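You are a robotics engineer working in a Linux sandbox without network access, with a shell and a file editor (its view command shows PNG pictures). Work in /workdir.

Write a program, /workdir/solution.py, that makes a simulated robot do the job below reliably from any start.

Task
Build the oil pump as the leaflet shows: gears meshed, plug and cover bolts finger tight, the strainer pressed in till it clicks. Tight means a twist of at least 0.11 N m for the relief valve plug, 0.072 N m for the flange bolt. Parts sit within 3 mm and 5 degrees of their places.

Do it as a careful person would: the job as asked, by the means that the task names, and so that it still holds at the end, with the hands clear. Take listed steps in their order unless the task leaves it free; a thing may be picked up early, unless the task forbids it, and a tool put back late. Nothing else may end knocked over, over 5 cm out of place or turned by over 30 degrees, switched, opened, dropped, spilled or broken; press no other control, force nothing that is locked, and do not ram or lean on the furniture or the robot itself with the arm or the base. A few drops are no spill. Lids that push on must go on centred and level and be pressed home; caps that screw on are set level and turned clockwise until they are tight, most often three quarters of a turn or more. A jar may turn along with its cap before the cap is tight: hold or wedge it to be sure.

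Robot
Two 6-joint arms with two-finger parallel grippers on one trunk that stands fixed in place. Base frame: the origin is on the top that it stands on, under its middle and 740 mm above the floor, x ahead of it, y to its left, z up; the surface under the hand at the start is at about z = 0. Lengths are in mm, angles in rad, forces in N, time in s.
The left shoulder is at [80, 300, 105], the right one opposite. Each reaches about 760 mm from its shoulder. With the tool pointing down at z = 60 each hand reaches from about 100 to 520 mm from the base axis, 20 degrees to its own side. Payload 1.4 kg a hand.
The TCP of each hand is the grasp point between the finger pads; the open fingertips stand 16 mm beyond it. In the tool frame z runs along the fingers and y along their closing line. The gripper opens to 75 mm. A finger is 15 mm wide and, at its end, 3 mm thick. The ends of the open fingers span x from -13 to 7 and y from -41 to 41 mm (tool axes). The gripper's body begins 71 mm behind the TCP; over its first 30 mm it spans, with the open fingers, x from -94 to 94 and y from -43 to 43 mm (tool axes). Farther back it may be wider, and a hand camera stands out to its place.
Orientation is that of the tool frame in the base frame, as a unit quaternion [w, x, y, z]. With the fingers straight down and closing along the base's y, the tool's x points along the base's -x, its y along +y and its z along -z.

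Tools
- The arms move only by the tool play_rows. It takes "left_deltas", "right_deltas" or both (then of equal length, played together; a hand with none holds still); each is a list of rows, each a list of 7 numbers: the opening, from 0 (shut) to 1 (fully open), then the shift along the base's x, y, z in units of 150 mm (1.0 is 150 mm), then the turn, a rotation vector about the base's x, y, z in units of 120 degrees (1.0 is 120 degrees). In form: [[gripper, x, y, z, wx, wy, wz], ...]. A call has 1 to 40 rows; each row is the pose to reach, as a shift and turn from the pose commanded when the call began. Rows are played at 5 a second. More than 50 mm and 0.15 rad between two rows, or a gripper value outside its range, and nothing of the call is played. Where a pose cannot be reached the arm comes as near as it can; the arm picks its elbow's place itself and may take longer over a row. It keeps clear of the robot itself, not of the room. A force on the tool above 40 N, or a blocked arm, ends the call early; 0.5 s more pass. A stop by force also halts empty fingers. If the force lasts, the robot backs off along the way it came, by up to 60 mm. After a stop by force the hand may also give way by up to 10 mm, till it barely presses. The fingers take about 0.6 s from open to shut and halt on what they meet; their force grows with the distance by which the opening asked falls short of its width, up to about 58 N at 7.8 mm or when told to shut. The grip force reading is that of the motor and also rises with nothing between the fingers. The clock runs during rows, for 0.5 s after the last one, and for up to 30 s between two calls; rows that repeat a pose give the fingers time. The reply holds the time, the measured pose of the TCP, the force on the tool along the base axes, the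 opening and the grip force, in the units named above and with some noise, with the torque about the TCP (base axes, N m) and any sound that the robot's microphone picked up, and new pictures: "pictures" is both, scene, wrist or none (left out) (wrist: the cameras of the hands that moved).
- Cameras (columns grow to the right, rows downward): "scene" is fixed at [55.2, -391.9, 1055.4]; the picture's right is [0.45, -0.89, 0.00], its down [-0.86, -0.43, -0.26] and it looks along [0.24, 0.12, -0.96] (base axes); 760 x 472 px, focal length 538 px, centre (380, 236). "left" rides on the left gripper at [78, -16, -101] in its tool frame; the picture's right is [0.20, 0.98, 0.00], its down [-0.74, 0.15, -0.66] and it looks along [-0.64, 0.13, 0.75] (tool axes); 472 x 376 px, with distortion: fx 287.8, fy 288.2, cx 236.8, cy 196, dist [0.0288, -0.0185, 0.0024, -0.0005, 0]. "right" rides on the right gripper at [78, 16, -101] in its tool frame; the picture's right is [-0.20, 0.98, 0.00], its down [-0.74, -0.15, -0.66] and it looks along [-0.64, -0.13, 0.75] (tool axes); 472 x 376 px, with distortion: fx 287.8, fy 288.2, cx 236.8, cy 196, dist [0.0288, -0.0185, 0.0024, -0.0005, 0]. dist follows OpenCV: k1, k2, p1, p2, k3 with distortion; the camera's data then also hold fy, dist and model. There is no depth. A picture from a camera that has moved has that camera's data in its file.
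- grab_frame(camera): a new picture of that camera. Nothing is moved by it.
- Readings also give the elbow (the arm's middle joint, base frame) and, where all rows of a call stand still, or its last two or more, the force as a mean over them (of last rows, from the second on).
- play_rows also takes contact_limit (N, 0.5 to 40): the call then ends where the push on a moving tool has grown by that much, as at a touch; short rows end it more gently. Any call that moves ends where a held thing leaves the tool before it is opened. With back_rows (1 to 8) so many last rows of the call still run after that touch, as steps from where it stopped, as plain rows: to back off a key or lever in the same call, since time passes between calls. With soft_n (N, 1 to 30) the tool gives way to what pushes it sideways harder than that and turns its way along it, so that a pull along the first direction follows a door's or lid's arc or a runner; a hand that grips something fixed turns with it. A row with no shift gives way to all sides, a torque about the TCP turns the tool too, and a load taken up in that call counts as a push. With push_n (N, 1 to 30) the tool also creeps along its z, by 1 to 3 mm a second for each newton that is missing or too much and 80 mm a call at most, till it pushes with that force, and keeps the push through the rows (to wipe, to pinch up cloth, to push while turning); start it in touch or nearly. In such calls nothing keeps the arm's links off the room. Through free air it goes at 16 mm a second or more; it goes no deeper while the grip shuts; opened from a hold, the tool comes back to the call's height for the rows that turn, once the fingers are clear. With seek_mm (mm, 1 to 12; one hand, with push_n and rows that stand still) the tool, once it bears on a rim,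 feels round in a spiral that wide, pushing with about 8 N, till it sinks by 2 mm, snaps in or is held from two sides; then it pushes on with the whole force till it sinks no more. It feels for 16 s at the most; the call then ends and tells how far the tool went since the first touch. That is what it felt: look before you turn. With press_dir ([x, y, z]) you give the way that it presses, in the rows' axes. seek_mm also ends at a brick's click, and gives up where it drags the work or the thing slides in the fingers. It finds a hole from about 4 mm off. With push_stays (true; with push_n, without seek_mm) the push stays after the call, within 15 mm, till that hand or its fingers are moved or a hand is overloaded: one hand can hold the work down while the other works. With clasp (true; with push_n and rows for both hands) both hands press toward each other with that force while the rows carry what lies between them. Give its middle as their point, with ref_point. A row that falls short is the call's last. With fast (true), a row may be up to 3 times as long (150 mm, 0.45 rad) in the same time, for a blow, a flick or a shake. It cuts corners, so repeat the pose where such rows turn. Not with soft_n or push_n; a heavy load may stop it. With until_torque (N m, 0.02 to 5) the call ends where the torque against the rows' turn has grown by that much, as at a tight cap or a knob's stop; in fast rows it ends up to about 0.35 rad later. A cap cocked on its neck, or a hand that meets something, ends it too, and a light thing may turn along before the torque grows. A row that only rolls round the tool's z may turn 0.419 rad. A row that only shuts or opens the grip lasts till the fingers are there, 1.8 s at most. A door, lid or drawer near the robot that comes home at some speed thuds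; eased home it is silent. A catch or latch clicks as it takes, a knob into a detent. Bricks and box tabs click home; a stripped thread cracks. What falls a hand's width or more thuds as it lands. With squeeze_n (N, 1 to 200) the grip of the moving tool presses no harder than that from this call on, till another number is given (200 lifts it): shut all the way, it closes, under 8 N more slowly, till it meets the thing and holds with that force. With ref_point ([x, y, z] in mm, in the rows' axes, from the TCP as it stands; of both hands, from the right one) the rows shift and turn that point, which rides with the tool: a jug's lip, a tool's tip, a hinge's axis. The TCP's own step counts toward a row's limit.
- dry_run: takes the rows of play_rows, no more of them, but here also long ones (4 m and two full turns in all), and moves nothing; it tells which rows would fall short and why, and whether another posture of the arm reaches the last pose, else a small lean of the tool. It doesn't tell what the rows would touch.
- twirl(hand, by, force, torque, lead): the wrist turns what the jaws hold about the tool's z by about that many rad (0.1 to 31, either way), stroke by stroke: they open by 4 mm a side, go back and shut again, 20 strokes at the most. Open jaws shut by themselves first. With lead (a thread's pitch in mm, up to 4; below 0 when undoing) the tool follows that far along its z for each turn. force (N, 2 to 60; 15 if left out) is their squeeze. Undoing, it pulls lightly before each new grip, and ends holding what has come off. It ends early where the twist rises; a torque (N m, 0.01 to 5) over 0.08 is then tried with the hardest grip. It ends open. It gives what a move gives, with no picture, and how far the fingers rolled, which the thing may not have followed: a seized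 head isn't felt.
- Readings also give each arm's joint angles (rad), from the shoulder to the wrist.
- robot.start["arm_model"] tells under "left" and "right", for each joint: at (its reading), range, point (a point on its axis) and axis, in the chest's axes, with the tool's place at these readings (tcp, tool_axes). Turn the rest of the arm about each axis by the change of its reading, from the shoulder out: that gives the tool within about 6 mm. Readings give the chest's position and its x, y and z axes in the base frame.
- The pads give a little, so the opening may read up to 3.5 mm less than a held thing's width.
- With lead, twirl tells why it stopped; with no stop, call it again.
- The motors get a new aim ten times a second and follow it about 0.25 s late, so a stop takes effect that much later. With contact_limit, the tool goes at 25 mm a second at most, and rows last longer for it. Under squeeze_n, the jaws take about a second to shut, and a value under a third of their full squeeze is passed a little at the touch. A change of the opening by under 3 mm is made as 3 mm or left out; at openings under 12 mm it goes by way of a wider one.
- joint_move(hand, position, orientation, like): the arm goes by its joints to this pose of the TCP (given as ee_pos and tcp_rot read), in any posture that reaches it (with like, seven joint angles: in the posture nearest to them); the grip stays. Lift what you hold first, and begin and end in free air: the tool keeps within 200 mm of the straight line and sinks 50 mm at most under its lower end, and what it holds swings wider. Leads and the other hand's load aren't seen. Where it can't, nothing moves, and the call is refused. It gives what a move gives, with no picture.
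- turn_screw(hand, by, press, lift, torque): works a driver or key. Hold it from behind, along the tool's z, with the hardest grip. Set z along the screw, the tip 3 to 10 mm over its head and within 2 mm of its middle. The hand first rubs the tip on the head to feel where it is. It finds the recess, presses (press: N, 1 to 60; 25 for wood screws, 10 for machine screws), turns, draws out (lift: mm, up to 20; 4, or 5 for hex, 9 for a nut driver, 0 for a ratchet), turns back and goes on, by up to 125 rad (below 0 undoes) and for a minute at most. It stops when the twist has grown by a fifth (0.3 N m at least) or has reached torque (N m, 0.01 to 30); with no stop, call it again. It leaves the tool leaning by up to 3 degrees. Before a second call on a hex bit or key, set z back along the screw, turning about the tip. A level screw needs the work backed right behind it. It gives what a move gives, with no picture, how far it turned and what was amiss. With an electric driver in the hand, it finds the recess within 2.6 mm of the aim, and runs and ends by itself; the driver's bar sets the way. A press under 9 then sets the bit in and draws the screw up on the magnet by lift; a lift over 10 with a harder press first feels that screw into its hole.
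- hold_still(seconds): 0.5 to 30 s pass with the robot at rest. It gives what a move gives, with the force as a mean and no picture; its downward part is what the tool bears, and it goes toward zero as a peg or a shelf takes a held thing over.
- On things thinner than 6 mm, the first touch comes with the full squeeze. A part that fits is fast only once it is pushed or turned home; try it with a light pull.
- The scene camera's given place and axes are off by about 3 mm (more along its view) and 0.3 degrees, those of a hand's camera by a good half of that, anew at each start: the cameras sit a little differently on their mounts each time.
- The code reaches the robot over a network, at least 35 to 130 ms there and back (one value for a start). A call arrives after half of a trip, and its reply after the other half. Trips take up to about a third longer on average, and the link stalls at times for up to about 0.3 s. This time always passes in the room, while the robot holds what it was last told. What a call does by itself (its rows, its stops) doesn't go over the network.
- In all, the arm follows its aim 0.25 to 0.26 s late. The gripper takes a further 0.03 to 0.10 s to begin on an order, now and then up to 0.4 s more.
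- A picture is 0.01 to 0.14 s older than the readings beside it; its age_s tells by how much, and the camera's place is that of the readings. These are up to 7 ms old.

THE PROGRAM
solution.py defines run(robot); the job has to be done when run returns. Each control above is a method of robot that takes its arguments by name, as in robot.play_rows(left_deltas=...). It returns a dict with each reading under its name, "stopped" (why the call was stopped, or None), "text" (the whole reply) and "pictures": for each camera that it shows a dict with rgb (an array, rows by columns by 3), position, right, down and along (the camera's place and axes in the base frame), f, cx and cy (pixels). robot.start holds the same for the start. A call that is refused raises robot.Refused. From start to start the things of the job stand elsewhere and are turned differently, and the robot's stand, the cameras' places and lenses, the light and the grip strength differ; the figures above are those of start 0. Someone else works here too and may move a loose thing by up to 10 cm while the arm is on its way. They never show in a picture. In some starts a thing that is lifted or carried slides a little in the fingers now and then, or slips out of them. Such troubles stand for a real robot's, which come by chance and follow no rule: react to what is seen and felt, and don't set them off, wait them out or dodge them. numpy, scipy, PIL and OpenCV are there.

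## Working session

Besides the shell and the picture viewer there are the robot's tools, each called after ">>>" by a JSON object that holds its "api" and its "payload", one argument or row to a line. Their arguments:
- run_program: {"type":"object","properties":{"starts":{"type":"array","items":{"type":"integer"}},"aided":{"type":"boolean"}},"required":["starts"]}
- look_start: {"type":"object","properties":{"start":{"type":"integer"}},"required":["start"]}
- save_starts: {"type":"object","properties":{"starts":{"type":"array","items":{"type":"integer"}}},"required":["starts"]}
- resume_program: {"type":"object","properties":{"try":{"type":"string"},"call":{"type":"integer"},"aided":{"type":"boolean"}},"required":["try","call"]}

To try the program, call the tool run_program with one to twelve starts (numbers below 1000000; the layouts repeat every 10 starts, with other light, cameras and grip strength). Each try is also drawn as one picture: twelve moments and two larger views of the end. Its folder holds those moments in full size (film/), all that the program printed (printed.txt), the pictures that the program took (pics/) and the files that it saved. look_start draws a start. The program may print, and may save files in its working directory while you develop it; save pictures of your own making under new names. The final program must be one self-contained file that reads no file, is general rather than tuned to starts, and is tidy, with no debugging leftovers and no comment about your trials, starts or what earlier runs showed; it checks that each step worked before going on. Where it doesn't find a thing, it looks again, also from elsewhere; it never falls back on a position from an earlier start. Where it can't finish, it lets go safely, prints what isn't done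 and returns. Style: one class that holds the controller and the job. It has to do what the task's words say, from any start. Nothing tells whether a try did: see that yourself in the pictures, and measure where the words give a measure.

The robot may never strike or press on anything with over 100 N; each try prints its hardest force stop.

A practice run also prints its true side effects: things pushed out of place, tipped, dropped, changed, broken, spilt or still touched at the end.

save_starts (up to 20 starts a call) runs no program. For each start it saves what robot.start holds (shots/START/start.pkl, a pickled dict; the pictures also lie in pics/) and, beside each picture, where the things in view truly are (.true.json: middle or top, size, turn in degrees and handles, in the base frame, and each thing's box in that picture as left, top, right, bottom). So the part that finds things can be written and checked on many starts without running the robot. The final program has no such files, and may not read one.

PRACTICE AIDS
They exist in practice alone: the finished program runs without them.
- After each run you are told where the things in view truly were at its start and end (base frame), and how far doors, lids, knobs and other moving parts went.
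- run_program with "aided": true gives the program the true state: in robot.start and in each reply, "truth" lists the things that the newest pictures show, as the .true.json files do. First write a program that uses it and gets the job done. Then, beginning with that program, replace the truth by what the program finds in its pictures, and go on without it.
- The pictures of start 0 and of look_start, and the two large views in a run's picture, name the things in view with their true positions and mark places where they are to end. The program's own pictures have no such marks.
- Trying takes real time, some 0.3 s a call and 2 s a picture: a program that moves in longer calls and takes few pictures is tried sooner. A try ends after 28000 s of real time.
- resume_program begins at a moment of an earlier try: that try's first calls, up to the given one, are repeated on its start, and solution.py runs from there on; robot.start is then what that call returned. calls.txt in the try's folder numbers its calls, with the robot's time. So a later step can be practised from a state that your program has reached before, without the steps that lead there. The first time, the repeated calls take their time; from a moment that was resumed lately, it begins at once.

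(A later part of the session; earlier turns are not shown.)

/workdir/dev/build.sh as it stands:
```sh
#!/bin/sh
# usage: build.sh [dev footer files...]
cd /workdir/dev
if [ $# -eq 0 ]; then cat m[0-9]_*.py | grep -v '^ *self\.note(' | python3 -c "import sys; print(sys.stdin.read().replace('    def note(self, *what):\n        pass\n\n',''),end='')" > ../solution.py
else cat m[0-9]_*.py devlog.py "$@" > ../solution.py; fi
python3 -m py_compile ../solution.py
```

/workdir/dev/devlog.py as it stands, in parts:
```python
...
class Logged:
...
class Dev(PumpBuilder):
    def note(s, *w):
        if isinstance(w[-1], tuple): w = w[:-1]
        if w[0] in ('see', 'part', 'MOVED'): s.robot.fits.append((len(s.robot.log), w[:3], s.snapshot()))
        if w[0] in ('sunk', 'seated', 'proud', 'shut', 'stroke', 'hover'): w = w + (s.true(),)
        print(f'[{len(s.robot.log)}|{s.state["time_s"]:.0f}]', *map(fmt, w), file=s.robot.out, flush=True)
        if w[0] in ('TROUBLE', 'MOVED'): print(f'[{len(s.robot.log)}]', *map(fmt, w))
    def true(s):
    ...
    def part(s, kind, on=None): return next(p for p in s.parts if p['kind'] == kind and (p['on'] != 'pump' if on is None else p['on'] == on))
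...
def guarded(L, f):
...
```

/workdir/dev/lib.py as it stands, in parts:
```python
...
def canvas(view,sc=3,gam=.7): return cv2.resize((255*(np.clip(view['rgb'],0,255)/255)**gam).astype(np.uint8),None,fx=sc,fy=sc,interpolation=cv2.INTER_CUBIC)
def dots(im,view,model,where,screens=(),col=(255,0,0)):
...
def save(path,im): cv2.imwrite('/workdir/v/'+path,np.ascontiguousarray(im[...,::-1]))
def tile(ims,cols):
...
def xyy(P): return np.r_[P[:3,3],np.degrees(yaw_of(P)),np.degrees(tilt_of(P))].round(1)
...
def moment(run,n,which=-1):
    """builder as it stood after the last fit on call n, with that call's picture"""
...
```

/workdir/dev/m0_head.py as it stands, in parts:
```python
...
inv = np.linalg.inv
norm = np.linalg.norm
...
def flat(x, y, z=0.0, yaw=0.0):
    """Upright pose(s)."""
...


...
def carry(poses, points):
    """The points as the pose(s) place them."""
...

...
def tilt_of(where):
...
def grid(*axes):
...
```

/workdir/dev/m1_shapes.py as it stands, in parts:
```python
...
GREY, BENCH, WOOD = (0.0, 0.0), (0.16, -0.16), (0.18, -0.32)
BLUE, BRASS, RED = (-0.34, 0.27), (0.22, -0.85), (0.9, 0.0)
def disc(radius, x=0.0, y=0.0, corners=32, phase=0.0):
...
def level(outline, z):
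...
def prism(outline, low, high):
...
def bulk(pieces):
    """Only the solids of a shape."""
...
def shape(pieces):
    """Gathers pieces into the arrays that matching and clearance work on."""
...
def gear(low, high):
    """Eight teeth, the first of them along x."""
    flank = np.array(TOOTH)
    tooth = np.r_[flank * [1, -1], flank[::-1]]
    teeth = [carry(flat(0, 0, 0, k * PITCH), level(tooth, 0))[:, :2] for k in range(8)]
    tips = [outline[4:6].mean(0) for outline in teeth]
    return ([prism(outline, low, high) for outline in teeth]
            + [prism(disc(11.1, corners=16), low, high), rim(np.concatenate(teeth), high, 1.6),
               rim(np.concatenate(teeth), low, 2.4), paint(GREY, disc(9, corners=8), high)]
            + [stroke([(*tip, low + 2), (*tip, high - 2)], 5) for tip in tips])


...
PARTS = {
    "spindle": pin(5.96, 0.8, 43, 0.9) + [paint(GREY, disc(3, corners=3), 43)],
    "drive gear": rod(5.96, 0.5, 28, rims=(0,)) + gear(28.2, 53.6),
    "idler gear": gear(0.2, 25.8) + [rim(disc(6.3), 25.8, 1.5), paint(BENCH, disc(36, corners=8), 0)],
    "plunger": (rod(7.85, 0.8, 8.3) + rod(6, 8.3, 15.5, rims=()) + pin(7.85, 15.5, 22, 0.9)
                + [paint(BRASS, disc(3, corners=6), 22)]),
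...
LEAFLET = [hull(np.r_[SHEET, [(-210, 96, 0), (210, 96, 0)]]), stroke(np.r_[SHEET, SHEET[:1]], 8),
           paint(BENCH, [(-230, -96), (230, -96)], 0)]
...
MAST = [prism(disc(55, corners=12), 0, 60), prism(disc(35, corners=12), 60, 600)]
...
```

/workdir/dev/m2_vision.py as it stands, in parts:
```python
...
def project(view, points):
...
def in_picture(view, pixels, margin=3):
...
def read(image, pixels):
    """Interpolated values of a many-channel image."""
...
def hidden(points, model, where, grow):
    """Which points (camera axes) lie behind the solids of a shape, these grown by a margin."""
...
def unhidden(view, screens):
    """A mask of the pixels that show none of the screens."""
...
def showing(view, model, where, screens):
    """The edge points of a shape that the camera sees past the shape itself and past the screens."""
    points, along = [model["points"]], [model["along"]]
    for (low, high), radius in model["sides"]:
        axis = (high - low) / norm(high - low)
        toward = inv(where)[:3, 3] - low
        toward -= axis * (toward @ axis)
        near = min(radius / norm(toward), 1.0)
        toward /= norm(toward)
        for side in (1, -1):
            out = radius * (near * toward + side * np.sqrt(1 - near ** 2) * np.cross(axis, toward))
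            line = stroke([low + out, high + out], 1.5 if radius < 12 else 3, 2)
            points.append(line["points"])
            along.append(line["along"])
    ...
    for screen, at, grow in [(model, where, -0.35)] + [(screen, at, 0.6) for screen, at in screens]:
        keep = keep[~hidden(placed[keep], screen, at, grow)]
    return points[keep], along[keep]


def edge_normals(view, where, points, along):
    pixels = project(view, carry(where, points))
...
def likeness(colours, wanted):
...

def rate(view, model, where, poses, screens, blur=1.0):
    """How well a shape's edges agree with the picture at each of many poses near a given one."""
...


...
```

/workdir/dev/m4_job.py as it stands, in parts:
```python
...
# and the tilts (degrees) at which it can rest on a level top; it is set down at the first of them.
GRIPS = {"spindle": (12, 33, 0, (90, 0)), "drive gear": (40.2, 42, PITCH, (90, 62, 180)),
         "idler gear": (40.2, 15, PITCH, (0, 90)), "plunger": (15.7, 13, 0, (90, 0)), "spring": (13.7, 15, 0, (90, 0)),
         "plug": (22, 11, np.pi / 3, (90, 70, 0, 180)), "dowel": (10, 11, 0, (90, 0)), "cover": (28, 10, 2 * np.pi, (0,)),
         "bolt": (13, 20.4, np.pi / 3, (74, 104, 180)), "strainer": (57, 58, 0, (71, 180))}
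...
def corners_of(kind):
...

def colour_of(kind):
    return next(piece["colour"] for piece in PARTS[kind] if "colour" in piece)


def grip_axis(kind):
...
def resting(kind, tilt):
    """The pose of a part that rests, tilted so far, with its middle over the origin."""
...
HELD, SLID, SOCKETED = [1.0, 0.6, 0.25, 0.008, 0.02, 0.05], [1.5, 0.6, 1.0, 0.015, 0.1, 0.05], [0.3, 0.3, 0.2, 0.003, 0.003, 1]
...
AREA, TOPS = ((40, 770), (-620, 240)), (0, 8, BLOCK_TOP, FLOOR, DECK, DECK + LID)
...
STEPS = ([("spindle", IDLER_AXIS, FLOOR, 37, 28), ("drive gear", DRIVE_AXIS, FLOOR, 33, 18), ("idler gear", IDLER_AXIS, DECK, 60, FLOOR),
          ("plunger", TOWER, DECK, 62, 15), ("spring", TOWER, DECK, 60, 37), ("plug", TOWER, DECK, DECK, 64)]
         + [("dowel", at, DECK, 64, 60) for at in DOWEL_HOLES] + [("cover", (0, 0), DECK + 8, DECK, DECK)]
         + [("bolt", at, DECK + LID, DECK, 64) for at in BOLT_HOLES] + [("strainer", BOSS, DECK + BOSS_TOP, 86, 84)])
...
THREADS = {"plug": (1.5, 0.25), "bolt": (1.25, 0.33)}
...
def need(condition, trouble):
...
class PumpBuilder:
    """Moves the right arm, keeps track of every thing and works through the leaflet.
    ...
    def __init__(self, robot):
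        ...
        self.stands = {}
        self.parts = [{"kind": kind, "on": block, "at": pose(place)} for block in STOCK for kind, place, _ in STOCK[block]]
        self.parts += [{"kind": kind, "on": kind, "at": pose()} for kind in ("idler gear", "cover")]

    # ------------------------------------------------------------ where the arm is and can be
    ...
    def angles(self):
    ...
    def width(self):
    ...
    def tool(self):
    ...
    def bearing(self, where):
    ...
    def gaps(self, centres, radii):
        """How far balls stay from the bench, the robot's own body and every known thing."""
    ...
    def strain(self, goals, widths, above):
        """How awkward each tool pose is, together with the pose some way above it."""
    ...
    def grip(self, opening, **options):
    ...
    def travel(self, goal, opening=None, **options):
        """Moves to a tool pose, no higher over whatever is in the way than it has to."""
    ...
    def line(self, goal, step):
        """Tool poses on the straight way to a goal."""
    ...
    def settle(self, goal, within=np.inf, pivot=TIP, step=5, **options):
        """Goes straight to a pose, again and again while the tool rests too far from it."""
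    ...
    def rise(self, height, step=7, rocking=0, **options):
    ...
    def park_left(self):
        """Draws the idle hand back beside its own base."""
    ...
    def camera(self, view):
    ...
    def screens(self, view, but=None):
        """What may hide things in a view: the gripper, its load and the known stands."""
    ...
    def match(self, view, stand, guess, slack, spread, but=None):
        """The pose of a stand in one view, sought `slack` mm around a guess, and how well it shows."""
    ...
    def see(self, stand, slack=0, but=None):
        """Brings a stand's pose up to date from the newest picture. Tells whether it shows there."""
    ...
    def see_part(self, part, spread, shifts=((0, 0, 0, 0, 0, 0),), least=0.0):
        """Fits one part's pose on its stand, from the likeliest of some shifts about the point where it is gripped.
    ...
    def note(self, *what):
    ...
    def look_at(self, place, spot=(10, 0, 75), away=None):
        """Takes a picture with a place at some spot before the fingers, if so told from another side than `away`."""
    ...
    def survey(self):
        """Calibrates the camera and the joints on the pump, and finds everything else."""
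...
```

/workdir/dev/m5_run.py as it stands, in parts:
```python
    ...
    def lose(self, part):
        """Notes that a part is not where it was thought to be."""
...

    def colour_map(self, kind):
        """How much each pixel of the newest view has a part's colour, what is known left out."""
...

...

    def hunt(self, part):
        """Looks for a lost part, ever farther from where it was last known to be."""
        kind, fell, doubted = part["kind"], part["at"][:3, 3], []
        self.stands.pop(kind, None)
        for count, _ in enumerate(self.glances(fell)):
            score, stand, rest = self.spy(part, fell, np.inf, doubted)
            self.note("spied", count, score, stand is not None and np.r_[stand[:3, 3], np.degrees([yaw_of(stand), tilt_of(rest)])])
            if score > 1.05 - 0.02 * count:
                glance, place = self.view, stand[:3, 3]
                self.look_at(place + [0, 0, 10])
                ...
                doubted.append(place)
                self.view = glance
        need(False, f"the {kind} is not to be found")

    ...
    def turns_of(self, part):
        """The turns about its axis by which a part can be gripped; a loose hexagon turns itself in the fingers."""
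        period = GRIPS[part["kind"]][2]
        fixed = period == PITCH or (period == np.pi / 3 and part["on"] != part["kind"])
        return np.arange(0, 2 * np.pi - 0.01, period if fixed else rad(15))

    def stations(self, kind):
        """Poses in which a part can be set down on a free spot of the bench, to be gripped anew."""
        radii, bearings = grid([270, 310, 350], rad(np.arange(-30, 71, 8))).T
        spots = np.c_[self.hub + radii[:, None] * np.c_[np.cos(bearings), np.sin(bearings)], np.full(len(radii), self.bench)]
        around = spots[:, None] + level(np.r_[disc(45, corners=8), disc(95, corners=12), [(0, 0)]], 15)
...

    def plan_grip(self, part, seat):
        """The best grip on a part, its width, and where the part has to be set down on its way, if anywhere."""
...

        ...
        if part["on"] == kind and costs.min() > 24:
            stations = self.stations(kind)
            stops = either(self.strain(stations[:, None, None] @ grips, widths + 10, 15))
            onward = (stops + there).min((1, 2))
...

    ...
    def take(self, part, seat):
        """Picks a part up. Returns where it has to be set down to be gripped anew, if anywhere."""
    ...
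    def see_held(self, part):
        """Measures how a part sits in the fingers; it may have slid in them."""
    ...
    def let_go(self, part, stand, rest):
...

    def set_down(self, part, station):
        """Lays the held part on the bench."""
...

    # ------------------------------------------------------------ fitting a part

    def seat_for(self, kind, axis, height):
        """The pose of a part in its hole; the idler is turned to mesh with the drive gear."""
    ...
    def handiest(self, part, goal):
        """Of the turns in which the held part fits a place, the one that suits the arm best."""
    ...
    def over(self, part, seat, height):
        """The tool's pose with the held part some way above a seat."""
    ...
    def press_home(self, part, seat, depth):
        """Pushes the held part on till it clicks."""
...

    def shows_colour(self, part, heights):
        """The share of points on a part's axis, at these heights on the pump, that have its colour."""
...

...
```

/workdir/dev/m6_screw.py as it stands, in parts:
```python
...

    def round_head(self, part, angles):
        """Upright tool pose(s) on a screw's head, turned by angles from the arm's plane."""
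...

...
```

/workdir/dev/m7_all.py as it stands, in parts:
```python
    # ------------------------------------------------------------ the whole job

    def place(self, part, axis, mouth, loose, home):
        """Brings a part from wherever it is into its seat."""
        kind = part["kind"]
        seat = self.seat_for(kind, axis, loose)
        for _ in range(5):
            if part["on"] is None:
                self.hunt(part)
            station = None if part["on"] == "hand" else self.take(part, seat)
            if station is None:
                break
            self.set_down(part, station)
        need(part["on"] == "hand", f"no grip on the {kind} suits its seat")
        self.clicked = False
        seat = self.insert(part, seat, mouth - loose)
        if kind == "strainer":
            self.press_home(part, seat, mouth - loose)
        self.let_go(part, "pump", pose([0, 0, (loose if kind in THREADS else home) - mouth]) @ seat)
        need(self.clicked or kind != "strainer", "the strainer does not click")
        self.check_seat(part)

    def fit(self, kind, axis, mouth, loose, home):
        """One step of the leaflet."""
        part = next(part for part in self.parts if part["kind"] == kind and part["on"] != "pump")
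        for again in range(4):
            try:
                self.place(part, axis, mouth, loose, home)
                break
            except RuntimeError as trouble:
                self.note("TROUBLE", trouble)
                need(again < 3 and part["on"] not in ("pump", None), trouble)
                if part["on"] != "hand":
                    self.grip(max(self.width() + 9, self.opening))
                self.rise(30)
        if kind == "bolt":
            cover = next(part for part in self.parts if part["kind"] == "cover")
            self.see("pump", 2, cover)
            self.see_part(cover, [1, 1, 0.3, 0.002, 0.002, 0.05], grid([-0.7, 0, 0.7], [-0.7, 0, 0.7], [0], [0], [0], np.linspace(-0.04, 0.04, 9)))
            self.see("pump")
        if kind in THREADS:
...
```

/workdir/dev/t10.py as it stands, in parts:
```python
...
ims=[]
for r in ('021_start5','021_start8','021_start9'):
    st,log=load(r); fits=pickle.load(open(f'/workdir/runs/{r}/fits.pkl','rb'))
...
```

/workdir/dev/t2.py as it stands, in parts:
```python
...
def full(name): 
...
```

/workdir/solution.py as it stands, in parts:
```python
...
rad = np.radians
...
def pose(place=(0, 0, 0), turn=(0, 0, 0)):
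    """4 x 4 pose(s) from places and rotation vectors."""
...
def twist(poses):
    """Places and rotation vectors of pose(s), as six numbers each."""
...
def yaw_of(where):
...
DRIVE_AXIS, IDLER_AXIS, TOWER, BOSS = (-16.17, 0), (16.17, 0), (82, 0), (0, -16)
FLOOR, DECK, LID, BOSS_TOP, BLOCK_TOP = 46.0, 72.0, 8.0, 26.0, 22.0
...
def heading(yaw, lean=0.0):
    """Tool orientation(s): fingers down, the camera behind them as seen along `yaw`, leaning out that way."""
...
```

View /workdir/v/a.png

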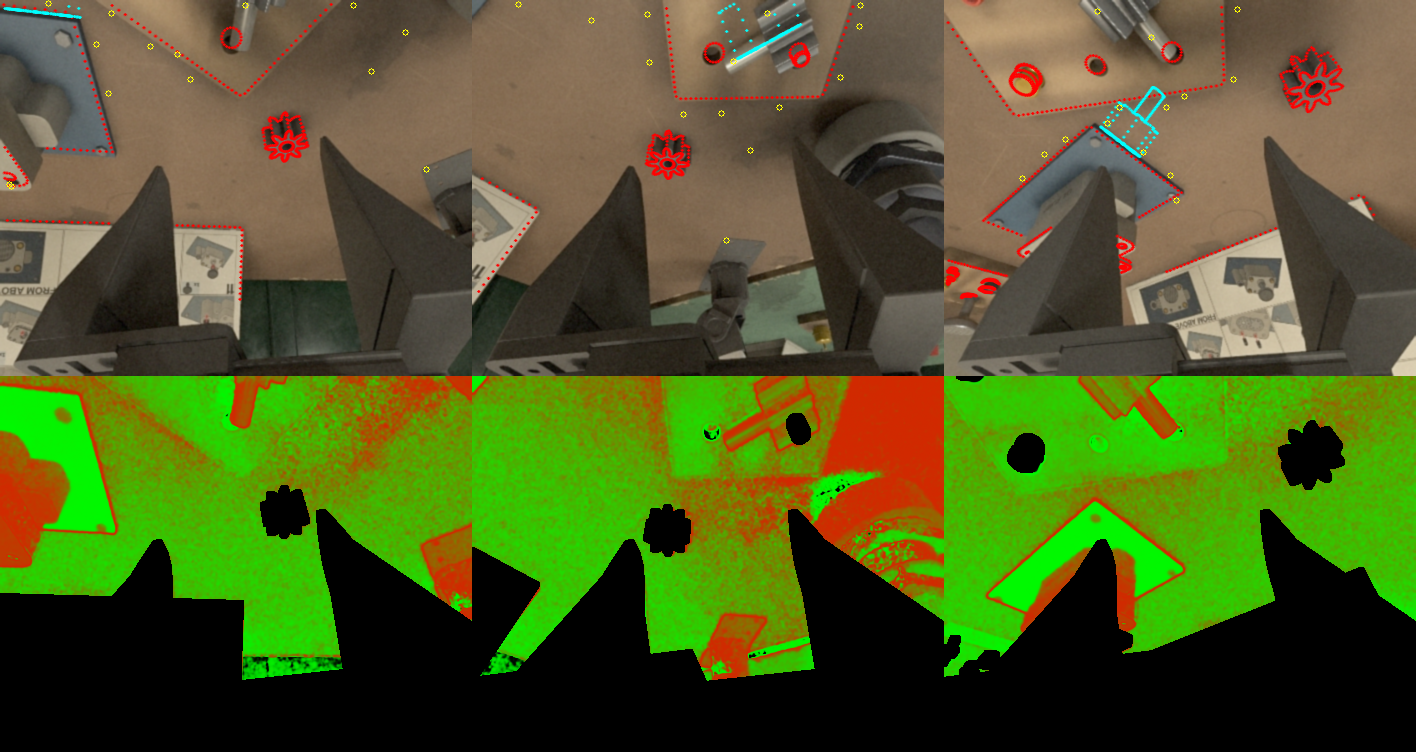

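```bash
cd /workdir/dev; python3 - <<'E'
s=open('m2_vision.py').read()
s=s.replace('''        keep = keep[~hidden(placed[keep], screen, at, grow)]
    return points[keep], along[keep]
''','''        keep = keep[~hidden(placed[keep], screen, at, grow)]
    cells = np.round(placed[keep, :2] / placed[keep, 2:] * max(where[2, 3], 100) / 1.3) @ [1, 1e4]
    keep = keep[np.sort(np.unique(cells, return_index=True)[1])]
    return points[keep], along[keep]
''')
s=s.replace('''def rate(view''','''def stands_out(view, model, where, colour):
    """How much more of a colour a shape's image has than the pixels round it, from -1 to 1."""
    inside = 1 - unhidden(view, [(model, where)])
    around = cv2.dilate(inside, np.ones((7, 7))) > inside
    inside = cv2.erode(inside, np.ones((7, 7))) > 0
    if not inside.any() or not around.any():
        return 0.0
    own, ground = (np.median(view["colours"][mask], axis=0) for mask in (inside, around))
    return np.clip((norm(ground - colour) - norm(own - colour)) / (0.6 * norm(np.subtract(colour, BENCH))), -1, 1)


def rate(view''')
open('m2_vision.py','w').write(s)
s=open('m1_shapes.py').read()
s=s.replace("(*tip, high - 2)], 5)","(*tip, high - 2)], 3)")
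open('m1_shapes.py','w').write(s)
s=open('m5_run.py').read()
a=s.index('    def colour_map'); b=s.index('    def hunt')
s=s[:a]+'''    def clues(self, kind):
        """For each pixel of the newest view, what is known left out: its likeness to a part's colour, and its edges."""
        view, back = self.view, inv(self.camera(self.view))
        known = [(shape(bulk(PARTS[part["kind"]])), back @ self.where(part)) for part in self.parts if part["on"] in self.stands]
        known += [(shape(LEAFLET), back @ self.stands["leaflet"])] if "leaflet" in self.stands else []
        free = unhidden(view, known + self.screens(view)[:1])[..., None]
        likes = [likeness(view["colours"], colour) for colour in (colour_of(kind), BENCH, WOOD, BLUE)]
        edges = cv2.GaussianBlur(free * np.dstack([view["field"], norm(view["field"], axis=-1)]), (0, 0), 2)
        return np.dstack([free * (likes[0] / (sum(likes) + 0.02))[..., None], edges])

    def likely_spots(self, kind, clues, centre, reach):
        """Points on level tops near a place, over which the newest view shows a part's colour and edges of all directions."""
        def mean_clues(points):
            return read(clues, project(self.view, carry(back, spots[:, None] + level(points, half)))).mean(1)

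        back, half, size = inv(self.camera(self.view)), min(GRIPS[kind][0] / 2, 12), size_of(kind)
        spots = grid(*[np.arange(*span, 4) for span in AREA], np.array(TOPS) + self.bench)
        spots = spots[norm(spots[:, :2] - centre[:2], axis=1) < reach]
        points = carry(back, spots + [0, 0, half])
        spots = spots[in_picture(self.view, project(self.view, points)) & (points[:, 2] > 0) & (norm(points, axis=1) < 450)]
        spots = spots[mean_clues([(0, 0)])[:, 0] > 0.4]
        spots = spots[(self.gaps(spots + [0, 0, 6], 0) > 4) & (self.gaps(spots - [0, 0, 1.5], 0) < 0)]
        for model, where in self.screens(self.view):
            spots = spots[~hidden(carry(back, spots + [0, 0, half]), model, where, 0)]
        edges = mean_clues(np.concatenate([disc(share * size, corners=20) for share in (0.4, 0.7, 1)]))
        scores = mean_clues(disc(0.6 * half, corners=8))[:, 0] * (edges[:, 3] - norm(edges[:, 1:3], axis=1))
        scores, chosen = scores / (1 + norm(spots[:, :2] - centre[:2], axis=1) / 400), []
        while len(chosen) < 12 and scores.max(initial=0) > 0.01:
            chosen.append(spots[scores.argmax()])
            scores[norm(spots - chosen[-1], axis=1) < size] = 0
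        return chosen

    def spy(self, part, centre, reach, doubted):
        """Seeks a part in the newest view, in every way in which it can rest. Returns the best (score, stand, rest)."""
        kind, view, back = part["kind"], self.view, inv(self.camera(self.view))
        clues, model, size, period = self.clues(kind), shape(PARTS[kind]), size_of(kind), GRIPS[kind][2]
        inside = np.concatenate([0.7 * corners[::4] + 0.3 * corners.mean(0) for corners in model["solids"]])
        steps, guesses = np.linspace(-1, 1, 11) * (0.7 * size + 2), []
        spots = [spot for spot in self.likely_spots(kind, clues, centre, reach) if all(norm(spot - at) > size for at in doubted)]
        for tilt in GRIPS[kind][3]:
            rest = resting(kind, tilt)
            for spot, yaw in itertools.product(spots, np.arange(0, 2 * np.pi if tilt % 180 else period or 0.1, 0.21)):
                stands = flat(*(spot + grid(steps, steps, [0])).T, yaw)
                poses, middle = back @ stands @ rest, back @ flat(*spot, yaw) @ rest
                blur = round(max(0.5 * (steps[1] - steps[0]) * view["focal"][0] / norm(middle[:3, 3]), 1))
                scores = (rate(view, model, middle, poses, [], blur) * np.sqrt(blur)
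                          + 0.5 * read(clues[..., :1], project(view, carry(poses, inside))).mean((1, 2)))
                guesses.append((scores.max(), stands[scores.argmax()], rest))
        found, fell = [(0.0, None, None)], part["at"]
        for _, stand, rest in sorted(guesses, key=lambda guess: -guess[0])[:16]:
            part.update(on=kind, at=rest)
            stand, share = self.match(view, kind, stand, steps[1] - steps[0] + 1, [5, 5, 1, 0.03, 0.03, 0.3])
            found.append((share + 0.4 * stands_out(view, model, back @ stand @ rest, colour_of(kind)), stand, rest))
        part.update(on=None, at=fell)
        return max(found, key=lambda one: one[0])

'''+s[b:]
open('m5_run.py','w').write(s)
s=open('m4_job.py').read()
s=s.replace('''def colour_of(kind):''','''def size_of(kind):
    return np.ptp(corners_of(kind), axis=0).max() / 2


def colour_of(kind):''')
open('m4_job.py','w').write(s)
E
cat > t11.py <<'E'
from lib import *
import time
np.set_printoptions(precision=0); ims=[]
for r,kind,L in (('021_start5','plunger',[69,70,71]),('021_start9','drive gear',[39,40,41])):
    for n in L:
        j=moment(r,n); j.body=shape(MAST + [prism(disc(66, *j.hub * [1, side], 16), 0, 165) for side in (1, -1)])
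        p=[p for p in j.parts if p['kind']==kind and p['on']=='pump'][-1]; p.update(on=None,at=j.tool()); t=time.time()
        C=j.clues(kind); sp=j.likely_spots(kind,C,p['at'][:3,3],np.inf)
        sc,st,rest=j.spy(p,p['at'][:3,3],np.inf,[])
        print(r,n,len(sp),'%.2f'%sc,st is not None and (xyy(st),round(np.degrees(tilt_of(rest)))),'%.1fs'%(time.time()-t),[(t['centre'],t['tilt'],t['yaw']) for t in j.state['truth'] if kind[:4] in t['name']][:1])
        im=canvas(j.view,1); dots(im,j.view,shape(PARTS[kind]),inv(j.camera(j.view))@st@rest,(),(0,255,255))
        for k,q in enumerate(project(j.view,carry(inv(j.camera(j.view)),np.array(sp)+[0,0,12]))): cv2.putText(im,str(k),tuple(int(x) for x in q),0,.35,(255,255,0))
        ims+=[im[:260]]
save('a.png',tile(ims,3))
E
python3 t11.py
```

```text
021_start5 69 3 1.17 (array([ 625., -187.,   -3.,   15.,    1.]), 90) 1.6s [([617.0, -179.0, 8.0], 90, -73.0)]
021_start5 70 3 1.17 (array([ 624., -184.,   -2., -163.,    0.]), 90) 1.7s [([617.0, -179.0, 8.0], 90, -73.0)]
021_start5 71 3 1.13 (array([ 626., -190.,   -3., -165.,    1.]), 90) 1.6s [([617.0, -179.0, 8.0], 90, -73.0)]
021_start9 39 12 1.26 (array([ 223., -157.,   -4.,   45.,    2.]), 62) 6.2s [([148.0, -84.0, 41.0], 90, -47.0)]
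021_start9 40 12 0.81 (array([ 138.,  -83.,   18., -137.,    2.]), 90) 7.1s [([148.0, -84.0, 41.0], 90, -47.0)]
021_start9 41 12 1.11 (array([ 139.,  -83.,   18., -138.,    0.]), 90) 6.6s [([148.0, -84.0, 41.0], 90, -47.0)]
```

```bash
cd /workdir/dev; python3 - <<'E'
s=open('m5_run.py').read()
s=s.replace('''            found.append((share + 0.4 * stands_out(view, model, back @ stand @ rest, colour_of(kind)), stand, rest))
''','''            whole = in_picture(view, project(view, carry(back @ stand @ rest, inside))).mean()
            found.append((whole * (share + 0.4 * stands_out(view, model, back @ stand @ rest, colour_of(kind))), stand, rest))
''')
s=s.replace('''    def hunt(self, part):
        """Looks for a lost part, ever farther from where it was last known to be."""
        kind, fell, doubted = part["kind"], part["at"][:3, 3], []
        self.stands.pop(kind, None)
''','''    def hunt(self, part, seat):
        """Looks for a lost part: in the holes that it was over, then ever farther from where it was last."""
        kind, last, fell, doubted = part["kind"], part["at"], part["at"][:3, 3], []
        self.stands.pop(kind, None)
        for stand, at in [("pump", seat)] + part["hole"]:
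            if norm((self.stands[stand] @ at)[:2, 3] - fell[:2]) < 20:
                part.update(on=stand, at=at)
                self.look_at(carry(self.where(part), [grip_axis(kind)])[0], away=yaw_of(self.tool()) + np.pi)
                if self.in_hole(part):
                    return
                part.update(on=None, at=last)
''')
s=s.replace("if score > 1.05 - 0.02 * count:\n                glance","if score > 0.75 - 0.01 * count:\n                glance")
s=s.replace("glance, place = self.view, stand[:3, 3]","place = stand[:3, 3]").replace("                self.view = glance\n","")
s=s.replace("if score > 1.05 - 0.02 * count:","if score > 0.95 - 0.02 * count:")
s=s.replace('''        period = GRIPS[part["kind"]][2]
        if part["on"] in STOCK and period:
            self.see_part(part, SOCKETED, grid([0], [0], [0], [0], [0], np.linspace(-period / 2, period / 2, 13)))
        return True
''','''        period = GRIPS[part["kind"]][2]
        if part["on"] in STOCK:
            there = part if period else dict(part)
            turns = np.linspace(-period / 2, period / 2, 13)
            if self.see_part(part, SOCKETED, grid([0], [0], [0], [0], [0], turns), 0.3 if period else 1) < 0.3:
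                self.lose(part)
        return True
'''.replace("            there = part if period else dict(part)\n",""))
a=s.index('    def stations'); b=s.index('    def plan_grip')
s=s[:a]+'''    def free_spot(self):
        """The spot of the bench, within easy reach, that has most room round it."""
        radii, bearings = grid([270, 310, 350], rad(np.arange(-30, 71, 8))).T
        spots = np.c_[self.hub + radii[:, None] * np.c_[np.cos(bearings), np.sin(bearings)], np.full(len(radii), self.bench)]
        around = spots[:, None] + level(np.r_[disc(45, corners=8), disc(95, corners=12), [(0, 0)]], 15)
        return spots[(self.gaps(around, 0) * np.r_[[3] * 8, [1] * 12, 9]).sum(1).argmax()]

'''+s[b:]
s=s.replace('''            stations = self.stations(kind)
''','''            stations = flat(*self.free_spot(), rad(np.arange(0, 360, 30))) @ resting(kind, GRIPS[kind][3][0])
''')
a=s.index('    def set_down'); b=s.index('    # ------------------------------------------------------------ fitting a part')
s=s[:a]+'''    def set_down(self, part, station=None):
        """Lays the held part on the bench, in a given pose or else as it is held."""
        kind = part["kind"]
        if station is None:
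            turn = pose(-self.where(part)[:3, 3]) @ self.where(part)
            station = pose(self.free_spot() - [0, 0, carry(turn, corners_of(kind))[:, 2].min()]) @ turn
        station = self.handiest(part, station)
        self.travel(pose([0, 0, 14]) @ station @ inv(part["at"]), look=True)
        self.see_held(part)
        self.settle(pose([0, 0, 8]) @ station @ inv(part["at"]), 2.5)
        self.rise(-10, 1.5, 0.3)
        self.let_go(part, None, station)

'''+s[b:]
a=s.index('    def shows_colour')
s=s[:a]+'''    def shows_colour(self, part, points):
        """The share of some points on the pump that show a part's colour."""
        colours = read(self.view["colours"], project(self.view, carry(inv(self.camera(self.view)) @ self.stands["pump"], points)))
        return np.mean(norm(colours - colour_of(part["kind"]), axis=1) < 0.6 * norm(colour_of(part["kind"])))

    def in_tower(self, part):
        """Looks straight down the tower's bore. Tells whether the part is what shows there."""
        tower = self.stands["pump"] @ pose([*TOWER, DECK + 175])
        goals = pose(tower[:3, 3]) @ heading(self.bearing(tower) + rad(np.arange(-90, 91, 30)), -0.35) @ pose(-self.mount[:3, 3])
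        self.travel(goals[self.strain(goals, 75, 5).argmin()], 75, look=True)
        share = self.see("pump", 8, part) and self.shows_colour(part, level(disc(5, *TOWER), DECK - 10))
        self.note("bore", share)
        return share > 0.3

    def in_hole(self, part):
        """Tells whether a part is in the hole where it is thought to be, and measures how deep."""
        kind, rest, near = part["kind"], part["at"], [-0.7, 0, 0.7]
        if not self.see(part["on"], 5, part):
            return False
        if part["on"] == "pump" and kind in ("plunger", "spring"):
            self.note("proud", self.shows_colour(part, [(*TOWER, z) for z in range(80, 88)]))
            if self.shows_colour(part, [(*TOWER, z) for z in range(80, 88)]) < 0.5:
                return self.in_tower(part)
            part["at"] = flat(*TOWER, 58)
        reach = min(GRIPS[kind][2] / 2, 0.06 if kind == "cover" else 1)
        turns = np.linspace(-reach, reach, 13 if reach else 1)
        for heights, spread, least in (([0], 1.5, 0.5), (np.arange(0, 30, 1.0), 10, 0.45)):
            share = self.see_part(part, [0.6, 0.6, spread, 0.005, 0.005, 0.01 + reach], grid(near, near, heights, [0], [0], turns), least)
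            self.note("seated", share, twist(inv(rest) @ part["at"]))
            if share > least:
                return True
        return False
'''
open('m5_run.py','w').write(s)
s=open('m4_job.py').read()
s=s.replace('''        self.parts = [{"kind": kind, "on": block, "at": pose(place)} for block in STOCK for kind, place, _ in STOCK[block]]
        self.parts += [{"kind": kind, "on": kind, "at": pose()} for kind in ("idler gear", "cover")]
''','''        self.parts = [{"kind": kind, "on": block, "at": pose(place), "hole": [(block, pose(place))]}
                      for block in STOCK for kind, place, _ in STOCK[block]]
        self.parts += [{"kind": kind, "on": kind, "at": pose(), "hole": []} for kind in ("idler gear", "cover")]
''')
open('m4_job.py','w').write(s)
open('m7_all.py','w').write('''
    # ------------------------------------------------------------ the whole job

    def place(self, part, axis, mouth, loose, home):
        """Brings a part from wherever it is into its seat."""
        kind = part["kind"]
        seat = self.seat_for(kind, axis, loose)
        for _ in range(4):
            station = None if part["on"] == "hand" else self.take(part, seat)
            if station is None:
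                break
            self.set_down(part, station)
            self.hunt(part, seat)
        need(part["on"] == "hand", f"no grip on the {kind} suits its seat")
        seat = self.insert(part, seat, mouth - loose)
        if kind == "strainer":
            self.press_home(part, seat, mouth - loose)
        rest = loose if kind in THREADS else home
        self.let_go(part, "pump", pose([0, 0, rest - mouth]) @ seat)
        if not self.in_hole(part):
            self.lose(part)
        need(self.clicked if kind == "strainer" else part["at"][2, 3] < rest + 2.5, f"the {kind} is not home")

    def attempt(self, part, axis, mouth, loose, home):
        """Carries a step of the leaflet on from wherever its part is."""
        kind = part["kind"]
        if part["on"] is None:
            self.hunt(part, self.seat_for(kind, axis, loose if kind in THREADS else home))
        fast = self.clicked if kind == "strainer" else part["at"][2, 3] < (loose - 1.5 if kind in THREADS else home + 2.5)
        if part["on"] != "pump" or not fast:
            self.clicked = False
            self.place(part, axis, mouth, loose, home)
        if kind == "bolt":
            self.see_cover()
        if kind in THREADS:
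            self.tighten(part, home)

    def fit(self, kind, *seat):
        """One step of the leaflet; what goes wrong in it is made good, a few times over."""
        part = next(part for part in self.parts if part["kind"] == kind and part["on"] != "pump")
        for again in range(7):
            try:
                if again:
                    self.back_off(again % 3 == 0)
                return self.attempt(part, *seat)
            except (RuntimeError, self.robot.Refused) as trouble:
                self.note("TROUBLE", trouble)
                need(again < 6, trouble)

    def back_off(self, empty):
        """Gets the hand clear of whatever it was working on; if so told, it lays its load down."""
        held = [part for part in self.parts if part["on"] == "hand"]
        if not held:
            self.grip(max(self.width() + 9, self.opening))
        self.rise(30, 4, 0.7)
        if held and empty:
            self.set_down(held[0])

    def build(self):
        left = list(STEPS)
        try:
            self.park_left()
            self.survey()
            while left:
                self.fit(*left[0])
                left.pop(0)
        except (RuntimeError, self.robot.Refused) as trouble:
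            print(f"Gave up: {trouble}. Not done: {', '.join(step[0] for step in left)}.")
        try:
            self.back_off(True)
        except (RuntimeError, self.robot.Refused) as trouble:
            print(f"The hand may not be clear: {trouble}.")


def run(robot):
    PumpBuilder(robot).build()
''')
s=open('m6_screw.py').read()
s=s.replace('''    def round_head(''','''    def see_cover(self):
        """Measures the cover anew, as a bolt draws it into line."""
        cover, near = next(part for part in self.parts if part["kind"] == "cover"), [-0.7, 0, 0.7]
        self.see("pump", 2, cover)
        self.see_part(cover, [1, 1, 0.3, 0.002, 0.002, 0.05], grid(near, near, [0], [0], [0], np.linspace(-0.04, 0.04, 9)), 0.4)
        self.see("pump")

    def round_head(''',1)
open('m6_screw.py','w').write(s)
E
cat > x17.py <<'E'
import os, random
START=int(os.getcwd().split('start')[-1]) if 'start' in os.getcwd() else 0
DROPS={1:(0,3,6,9,13),2:(1,4,5,10),3:(2,3,7,8,11),4:(0,4,5,12,13),5:(1,2,6,9,8)}
class Drop(Dev):
    def tighten(s, part, home): return Dev.tighten(s, part, home, 1)
    def insert(s, part, seat, depth):
        k=sum(p['on']=='pump' for p in s.parts)
        if k in s.drops and not part.get('dropped'):
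            part['dropped']=True; rng=random.Random(START*20+k); real=s.robot.r
            class Cut:
                def play_rows(_, right_deltas, **kw):
                    n=max(1,int(len(right_deltas)*rng.uniform(0.15,0.55))); rows=right_deltas[:n+2]
                    for r in rows[n:]: r[0]=min(1,(s.width()+14)/75)
                    return real.play_rows(right_deltas=rows, **kw)
            S=s.handiest(part,s.stands['pump']@seat); s.robot.r=Cut()
            try: s.travel(pose([0,0,depth+max(DECK-seat[2,3]-depth,0)+14])@S@inv(part['at']))
            finally: s.robot.r=real; s.aim=s.angles(); s.opening=min(75,part['width']+14)
            s.note('DROPPED',s.where(part)[:3,3]); s.lose(part)
        return Dev.insert(s, part, seat, depth)
    def fit(s, *step):
        part = s.part(step[0])
        try: Dev.fit(s, *step)
        except RuntimeError as e:
            s.note('TROUBLE', 'GAVE UP', e, s.true()); s.back_off(True)
            part.update(on='pump', at=flat(*step[1], step[4]))
def run(robot):
    L=Logged(robot); j=(Drop if START%10 in DROPS else Dev)(L); j.drops=DROPS.get(START%10); guarded(L, j.build)
E
python3 - <<'E'
s=open('/workdir/dev/devlog.py').read()
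s=s.replace("if w[0] in ('see', 'part', 'MOVED'):","if w[0] in ('see', 'part', 'MOVED', 'spied', 'closer'):")
s=s.replace("if w[0] in ('sunk', 'seated', 'proud', 'shut', 'stroke', 'hover'):","if w[0] in ('sunk', 'seated', 'proud', 'shut', 'stroke', 'hover', 'spied', 'closer'):")
s=s.replace("if w[0] in ('TROUBLE', 'MOVED'): print","if w[0] in ('TROUBLE',) and 'lost' not in str(w[1]): print")
open('/workdir/dev/devlog.py','w').write(s)
E
./build.sh x17.py; python3 t11.py
python3 -m pyflakes ../solution.py 2>&1 | head
```

```text
021_start5 69 3 1.17 (array([ 625., -187.,   -3.,   15.,    1.]), 90) 1.6s [([617.0, -179.0, 8.0], 90, -73.0)]
021_start5 70 3 1.17 (array([ 624., -184.,   -2., -163.,    0.]), 90) 1.6s [([617.0, -179.0, 8.0], 90, -73.0)]
021_start5 71 3 1.13 (array([ 626., -190.,   -3., -165.,    1.]), 90) 1.7s [([617.0, -179.0, 8.0], 90, -73.0)]
021_start9 39 12 0.90 (array([421., -99.,  -5., 103.,   1.]), 90) 6.0s [([148.0, -84.0, 41.0], 90, -47.0)]
021_start9 40 12 0.74 (array([ 138.,  -83.,   18., -137.,    2.]), 90) 7.1s [([148.0, -84.0, 41.0], 90, -47.0)]
021_start9 41 12 0.85 (array([ 414., -123.,   -5.,   85.,    1.]), 90) 6.3s [([148.0, -84.0, 41.0], 90, -47.0)]
python3.13: No module named pyflakes
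```

```bash
cd /workdir/dev; python3 - <<'E'
s=open('m5_run.py').read()
s=s.replace('''            whole = in_picture(view, project(view, carry(back @ stand @ rest, inside))).mean()
            found.append((whole * (share + 0.4 * stands_out(view, model, back @ stand @ rest, colour_of(kind))), stand, rest))
''','''            where = back @ stand @ rest
            shown, whole = (len(showing(view, model, where, screens)[0]) for screens in (self.screens(view, kind), []))
            plain = np.sqrt(in_picture(view, project(view, carry(where, inside))).mean() * shown / (whole + 1))
            found.append((plain * (share + 0.4 * stands_out(view, model, where, colour_of(kind))), stand, rest))
''')
open('m5_run.py','w').write(s)
E
./build.sh x17.py; python3 t11.py | tail -3
```

```text
021_start9 39 12 0.69 (array([421., -99.,  -5., 103.,   1.]), 90) 6.0s [([148.0, -84.0, 41.0], 90, -47.0)]
021_start9 40 12 0.77 (array([ 138.,  -83.,   18., -137.,    2.]), 90) 7.5s [([148.0, -84.0, 41.0], 90, -47.0)]
021_start9 41 12 0.78 (array([ 139.,  -83.,   18., -138.,    0.]), 90) 6.8s [([148.0, -84.0, 41.0], 90, -47.0)]
```

>>> {"api": "run_program", "payload": {
  "starts": [1,6],
  "aided": true
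}}

```text
start 1: the program ran to its end; ended at 3359 s after 1123 calls; force stops 2, the hardest at 42 N; side effects: none; picture: runs/023_start1/film.png
truly, at the start (base frame, mm): idler spindle middle [192.0, -140.0, 30.0], turned -70.0 degrees; drive gear middle [173.0, -88.0, 33.0], turned -70.0 degrees; idler gear middle [254.0, 32.0, 13.0], turned -20.0 degrees; relief plunger middle [209.0, -187.0, 25.0], turned -70.0 degrees; relief spring middle [155.0, -207.0, 25.0], turned -70.0 degrees; pump cover middle [553.0, -171.0, 13.0], turned -40.0 degrees; dowel middle [118.0, -108.0, 24.0], turned -70.0 degrees; dowel middle [136.0, -155.0, 24.0], turned -70.0 degrees; relief valve plug middle [515.0, -346.0, 27.0], turned -39.0 degrees; oil strainer middle [579.0, -402.0, 44.0], turned -39.0 degrees; flange bolt middle [471.0, -385.0, 25.0], turned -39.0 degrees; flange bolt middle [502.0, -410.0, 25.0], turned -22.0 degrees; flange bolt middle [533.0, -435.0, 25.0], turned -5.0 degrees; flange bolt middle [564.0, -460.0, 25.0], turned 12.0 degrees; pump leaflet middle [600.0, 26.0, 133.0], turned -42.0 degrees; wide parts block middle [164.0, -145.0, 11.0], turned -70.0 degrees
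truly, at the end (base frame, mm): idler spindle middle [422.0, -392.0, 6.0], turned -124.0 degrees; relief spring middle [155.0, -206.0, 25.0], turned -70.0 degrees; pump cover middle [364.0, -152.0, 85.0], turned -45.0 degrees; relief valve plug middle [422.0, -210.0, 81.0], turned -163.0 degrees; oil strainer middle [331.0, -454.0, 18.0], turned -6.0 degrees; flange bolt middle [412.0, -161.0, 84.0], turned -95.0 degrees; flange bolt middle [316.0, -144.0, 84.0], turned -145.0 degrees; flange bolt middle [373.0, -200.0, 84.0], turned -159.0 degrees; flange bolt middle [356.0, -104.0, 84.0], turned -83.0 degrees; bolt block middle [541.0, -398.0, 11.0], turned -38.0 degrees; wide parts block middle [164.0, -144.0, 11.0], turned -70.0 degrees
[86] TROUBLE no grip on the spindle suits its seat
[92] TROUBLE the hand rests on something
[99] TROUBLE the hand rests on something
[156] TROUBLE the hand rests on something
[164] TROUBLE the hand rests on something
[164] TROUBLE GAVE UP the hand rests on something T[371, -477] z[-1, 13] y60 t90
[253] TROUBLE the plunger is not home
[264] TROUBLE the fingers did not shut on the plunger
[276] TROUBLE the fingers did not shut on the plunger
[285] TROUBLE the fingers did not shut on the plunger
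[297] TROUBLE the fingers did not shut on the plunger
[300] TROUBLE the hand met something
[300] TROUBLE GAVE UP the hand met something T[422, -210] z[15, 37] y11 t0
[320] TROUBLE the fingers did not shut on the spring
[328] TROUBLE the fingers did not shut on the spring
[335] TROUBLE the fingers did not shut on the spring
[342] TROUBLE the fingers did not shut on the spring
[349] TROUBLE the fingers did not shut on the spring
[349] TROUBLE GAVE UP the fingers did not shut on the spring T[155, -206] z[12, 38] y-70 t0
[465] TROUBLE no grip on the dowel suits its seat
[548] TROUBLE no grip on the dowel suits its seat
[629] TROUBLE no grip on the dowel suits its seat
[710] TROUBLE no grip on the dowel suits its seat
[847] TROUBLE the fingers did not shut on the bolt
[856] TROUBLE the fingers did not shut on the bolt
[1062] TROUBLE the hand met something
[1090] TROUBLE the hand rests on something
[1096] TROUBLE the hand rests on something
[1105] TROUBLE the hand rests on something
[1112] TROUBLE the hand rests on something
[1119] TROUBLE the hand rests on something
[1119] TROUBLE GAVE UP the hand rests on something T[331, -454] z[-31, 68] y-6 t72
END 3358.6

start 6: the program ran to its end; ended at 876 s after 230 calls; force stops 0; side effects: none; picture: runs/023_start6/film.png
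truly, at the start (base frame, mm): idler spindle middle [179.0, -110.0, 30.0], turned -40.0 degrees; drive gear middle [137.0, -74.0, 33.0], turned -40.0 degrees; idler gear middle [265.0, 89.0, 13.0], turned -16.0 degrees; relief plunger middle [217.0, -142.0, 25.0], turned -40.0 degrees; pump cover middle [589.0, -203.0, 13.0], turned -43.0 degrees; dowel middle [99.0, -119.0, 24.0], turned -40.0 degrees; dowel middle [138.0, -151.0, 24.0], turned -40.0 degrees; relief valve plug middle [448.0, -329.0, 27.0], turned -38.0 degrees; oil strainer middle [513.0, -385.0, 44.0], turned -38.0 degrees; flange bolt middle [404.0, -369.0, 25.0], turned -38.0 degrees; flange bolt middle [436.0, -393.0, 25.0], turned -21.0 degrees; flange bolt middle [467.0, -418.0, 25.0], turned -4.0 degrees; flange bolt middle [498.0, -443.0, 25.0], turned 13.0 degrees; bolt block middle [472.0, -380.0, 11.0], turned -38.0 degrees; pump leaflet middle [547.0, 95.0, 133.0], turned -44.0 degrees; wide parts block middle [157.0, -128.0, 11.0], turned -40.0 degrees
truly, at the end (base frame, mm): drive gear middle [353.0, -141.0, 45.0], turned -45.0 degrees; idler gear middle [375.0, -163.0, 59.0], turned -67.0 degrees; pump cover middle [589.0, -203.0, 13.0], turned -43.0 degrees; dowel middle [100.0, -118.0, 24.0], turned -40.0 degrees; dowel middle [138.0, -151.0, 24.0], turned -41.0 degrees; relief valve plug middle [448.0, -329.0, 27.0], turned -38.0 degrees; oil strainer middle [513.0, -385.0, 44.0], turned -38.0 degrees; flange bolt middle [404.0, -369.0, 25.0], turned -38.0 degrees; wide parts block middle [157.0, -128.0, 11.0], turned -41.0 degrees; bolt block middle [472.0, -380.0, 11.0], turned -38.0 degrees; pump leaflet middle [547.0, 95.0, 133.0], turned -44.0 degrees
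[95] TROUBLE the plunger is not to be found
[131] TROUBLE the hand met something
[149] TROUBLE the hand met something
[166] TROUBLE the hand met something
[188] TROUBLE the spring is not to be found
[210] TROUBLE the spring is not to be found
[228] TROUBLE the hand met something
Gave up: the hand met something. Not done: spring, plug, dowel, dowel, cover, bolt, bolt, bolt, bolt, strainer.
END 875.5
```

```bash
cd /workdir/runs; grep -v ' see ' 023_start6/notes.txt | cut -c1-170 | head -70
```

```text
[4|10] found pump 0.98 [ 367.7 -154.8    0.4]
[16|50] calibrated 11 [-0.1  0.3 -0.8 -0.7  1.1] -1.70 [  76.8   15.9 -100. ]
[16|50] found bolt block 0.71 [ 476.1 -377.9   -3.2]
[16|50] found parts block 0.83 [ 158.6 -126.2   -1.3]
[16|50] found leaflet 0.98 [552.6 104.8   0.1]
[16|50] found cover 0.97 [ 592.6 -200.5   -2.7]
[16|50] found idler gear 0.92 [269.5  96.4  -1.6]
KEPT s0 after call 16
[16|50] ===== spindle
[17|69] part spindle 0.84 [ 0.   0.1  0.  -0.  -0.   4. ] 50
[17|69] grip spindle 0.00 6 0.49 0.22 False
[19|74] part spindle 0.89 [  0.1   0.   -0.   -0.    0.  -14.8] 57
[21|79] shut 10.50 57.00 [ 0.4 -0.6 -0.3 -0.   0.   0.1] T[179, -110] z[8, 51] y-40 t0
[23|83] part spindle 0.96 [ 0.1 -0.5  0.   0.2  0.1  0.3] 53
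[24|86] part spindle 0.94 [-0.  -0.1  0.   0.   0.1 -0. ] 51
[25|91] part spindle 0.98 [-0.  -0.1  0.1  0.2 -0.   0.1] 50
[25|91] hover [ 0.1 -1.5  2.6  0.  -0.2 -0.3] T[376, -165] z[49, 92] y-60 t0
[26|94] part spindle 0.96 [-0.   0.   0.1 -0.   0.  -0.1] 50
[26|94] hover [ 1.6 -0.2  3.4  0.   0.1 -0.1] T[377, -163] z[50, 93] y-60 t0
[27|97] part spindle 0.94 [-0.   0.   0.1 -0.  -0.  -0.1] 50
[27|97] hover [ 0.9  0.1  3.5  0.  -0.2  0. ] T[376, -163] z[50, 93] y-60 t0
[28|101] sunk 6 [ 0.5 -0.1 -5.1 -0.2 -0.2  0. ] [-4.7, -2.4, -2.1] T[376, -163] z[41, 84] y-60 t1
[29|104] sunk 9.00 [ 0.5 -0.1 -8.6  0.1 -0.1 -0.1] [-5.5, -2.4, -3.1] T[376, -163] z[38, 81] y-60 t0
[31|107] part spindle 0.94 [-0.1  0.   0.3  0.  -0.   0. ] 50
[31|107] seated 0.94 [-0.1  0.   0.3  0.  -0.   0. ] T[376, -163] z[28, 71] y-60 t0
KEPT s1 after call 31
[31|107] ===== drive gear
[32|110] part drive gear 0.83 [ 0.   0.  -0.2 -0.  -0.   0.5] 176
[32|110] grip drive gear 0.00 2 1.31 0.66 False
[34|116] part drive gear 0.80 [-0.   0.1 -0.1 -0.  -0.1 -0.5] 177
[36|120] shut 39.00 57.00 [ 0.3  0.1 -0.3 -0.3 -0.6 -0. ] T[136, -74] z[6, 60] y-40 t1
[38|124] part drive gear 0.84 [ 0.3  0.1 -0.1 -0.3 -0.7  0.1] 168
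[39|128] part drive gear 0.76 [ 0.  -0.  -0.1 -0.   0.1 -0.1] 169
[40|133] part drive gear 0.84 [ 0.   0.   0.1 -0.  -0.1  0.2] 168
[40|133] hover [ 0.4 -1.3  1.2 -0.  -0.1 -0.1] T[353, -142] z[49, 103] y-45 t0
[41|136] part drive gear 0.81 [-0.  0. -0.  0.  0.  0.] 168
[41|136] hover [0.1 0.4 3.2 0.3 0.  0.1] T[352, -141] z[51, 105] y-45 t0
[42|140] sunk 6 [ 0.6 -0.3 -6.3  0.  -0.2 -0. ] [2.1, 2.1, -0.7] T[353, -141] z[41, 95] y-45 t0
[43|143] sunk 13.00 [  1.2  -0.3 -12.4  -0.   -0.5  -0.1] [-5.5, -2.9, -3.8] T[353, -141] z[35, 89] y-45 t1
[45|147] part drive gear 0.89 [ 0.1 -0.2 -0.5 -0.1  0.1 -0.3] 138
[45|147] seated 0.89 [ 0.1 -0.2 -0.5 -0.1  0.1 -0.3] T[353, -141] z[18, 72] y-45 t0
KEPT s2 after call 45
[45|147] ===== idler gear
[46|150] grip idler gear 7.00 1 2.27 0.53 False
[50|160] shut 39.00 56.90 [ 0.2  0.1 -0.4  0.1  0.1 -0.1] T[265, 89] z[0, 26] y-16 t0
[52|163] part idler gear 0.83 [ 0.   0.  -0.   0.1 -0.2  0. ] 187
[53|167] part idler gear 0.80 [-0.1  0.   0.1 -0.2 -0.3 -0.2] 187
[54|171] part idler gear 0.79 [-0.   0.1  0.1  0.1 -0.1  0.1] 187
[54|171] hover [-1.1 -0.7  2.7  0.1  0.2  0.1] T[374, -165] z[76, 102] y-67 t1
[55|175] sunk 6 [ 1.7 -0.4 -5.1  0.1 -0.4 -0.1] [2.6, 0.8, 0.7] T[376, -163] z[68, 94] y-67 t1
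[56|178] sunk 12.00 [  0.5   0.3 -13.1  -0.1  -0.2  -0. ] [6.6, 3.3, 0.3] T[375, -163] z[60, 86] y-67 t1
[58|182] part idler gear 0.92 [-0.1  0.4 -0.8  0.1 -0.   0. ] 145
[58|182] seated 0.92 [-0.1  0.4 -0.8  0.1 -0.   0. ] T[375, -163] z[46, 72] y-67 t0
KEPT s3 after call 58
[58|182] ===== plunger
[59|185] part plunger 0.74 [  0.1   0.1   0.   -0.    0.  -39.2] 68
[59|185] grip plunger 7.00 6 2.01 0.22 False
[61|190] part plunger 0.84 [  0.2   0.1   0.   -0.    0.  -26.3] 66
[63|194] shut 14.10 57.10 [-0.4 -0.8 -0.6 -0.  -0.1 -0.1] T[218, -143] z[14, 36] y-41 t1
[65|198] part plunger 0.64 [ 0.6 -0.6 -0.1  0.2 -0.6  0.2] 70
[66|202] part plunger 0.60 [ 0.1 -0.1 -0.   0.1 -0.2  0.3] 72
[67|205] part plunger 0.65 [-0.   0.1 -0.   0.1  0.2 -0.1] 69
[67|205] hover [-0.3 -0.2  2.6  0.3  0.3  0.1] T[421, -211] z[75, 97] y-76 t1
[68|209] sunk 6 [ 0.1  0.  -6.3 -0.  -0.2  0. ] [6.0, 1.7, 0.9] T[422, -210] z[66, 88] y-76 t0
[69|212] sunk 10.00 [  0.1   0.2 -11.2  -0.2   0.1   0.1] [5.9, 1.9, 1.3] T[422, -210] z[62, 84] y-76 t0
[71|215] proud 0.00 T[422, -210] z[15, 37] y-75 t0
[72|221] bore 0.28
[72|221] TROUBLE the plunger is lost
[75|229] proud 0.00 T[422, -210] z[15, 37] y-75 t0
[76|235] bore 0.28
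```

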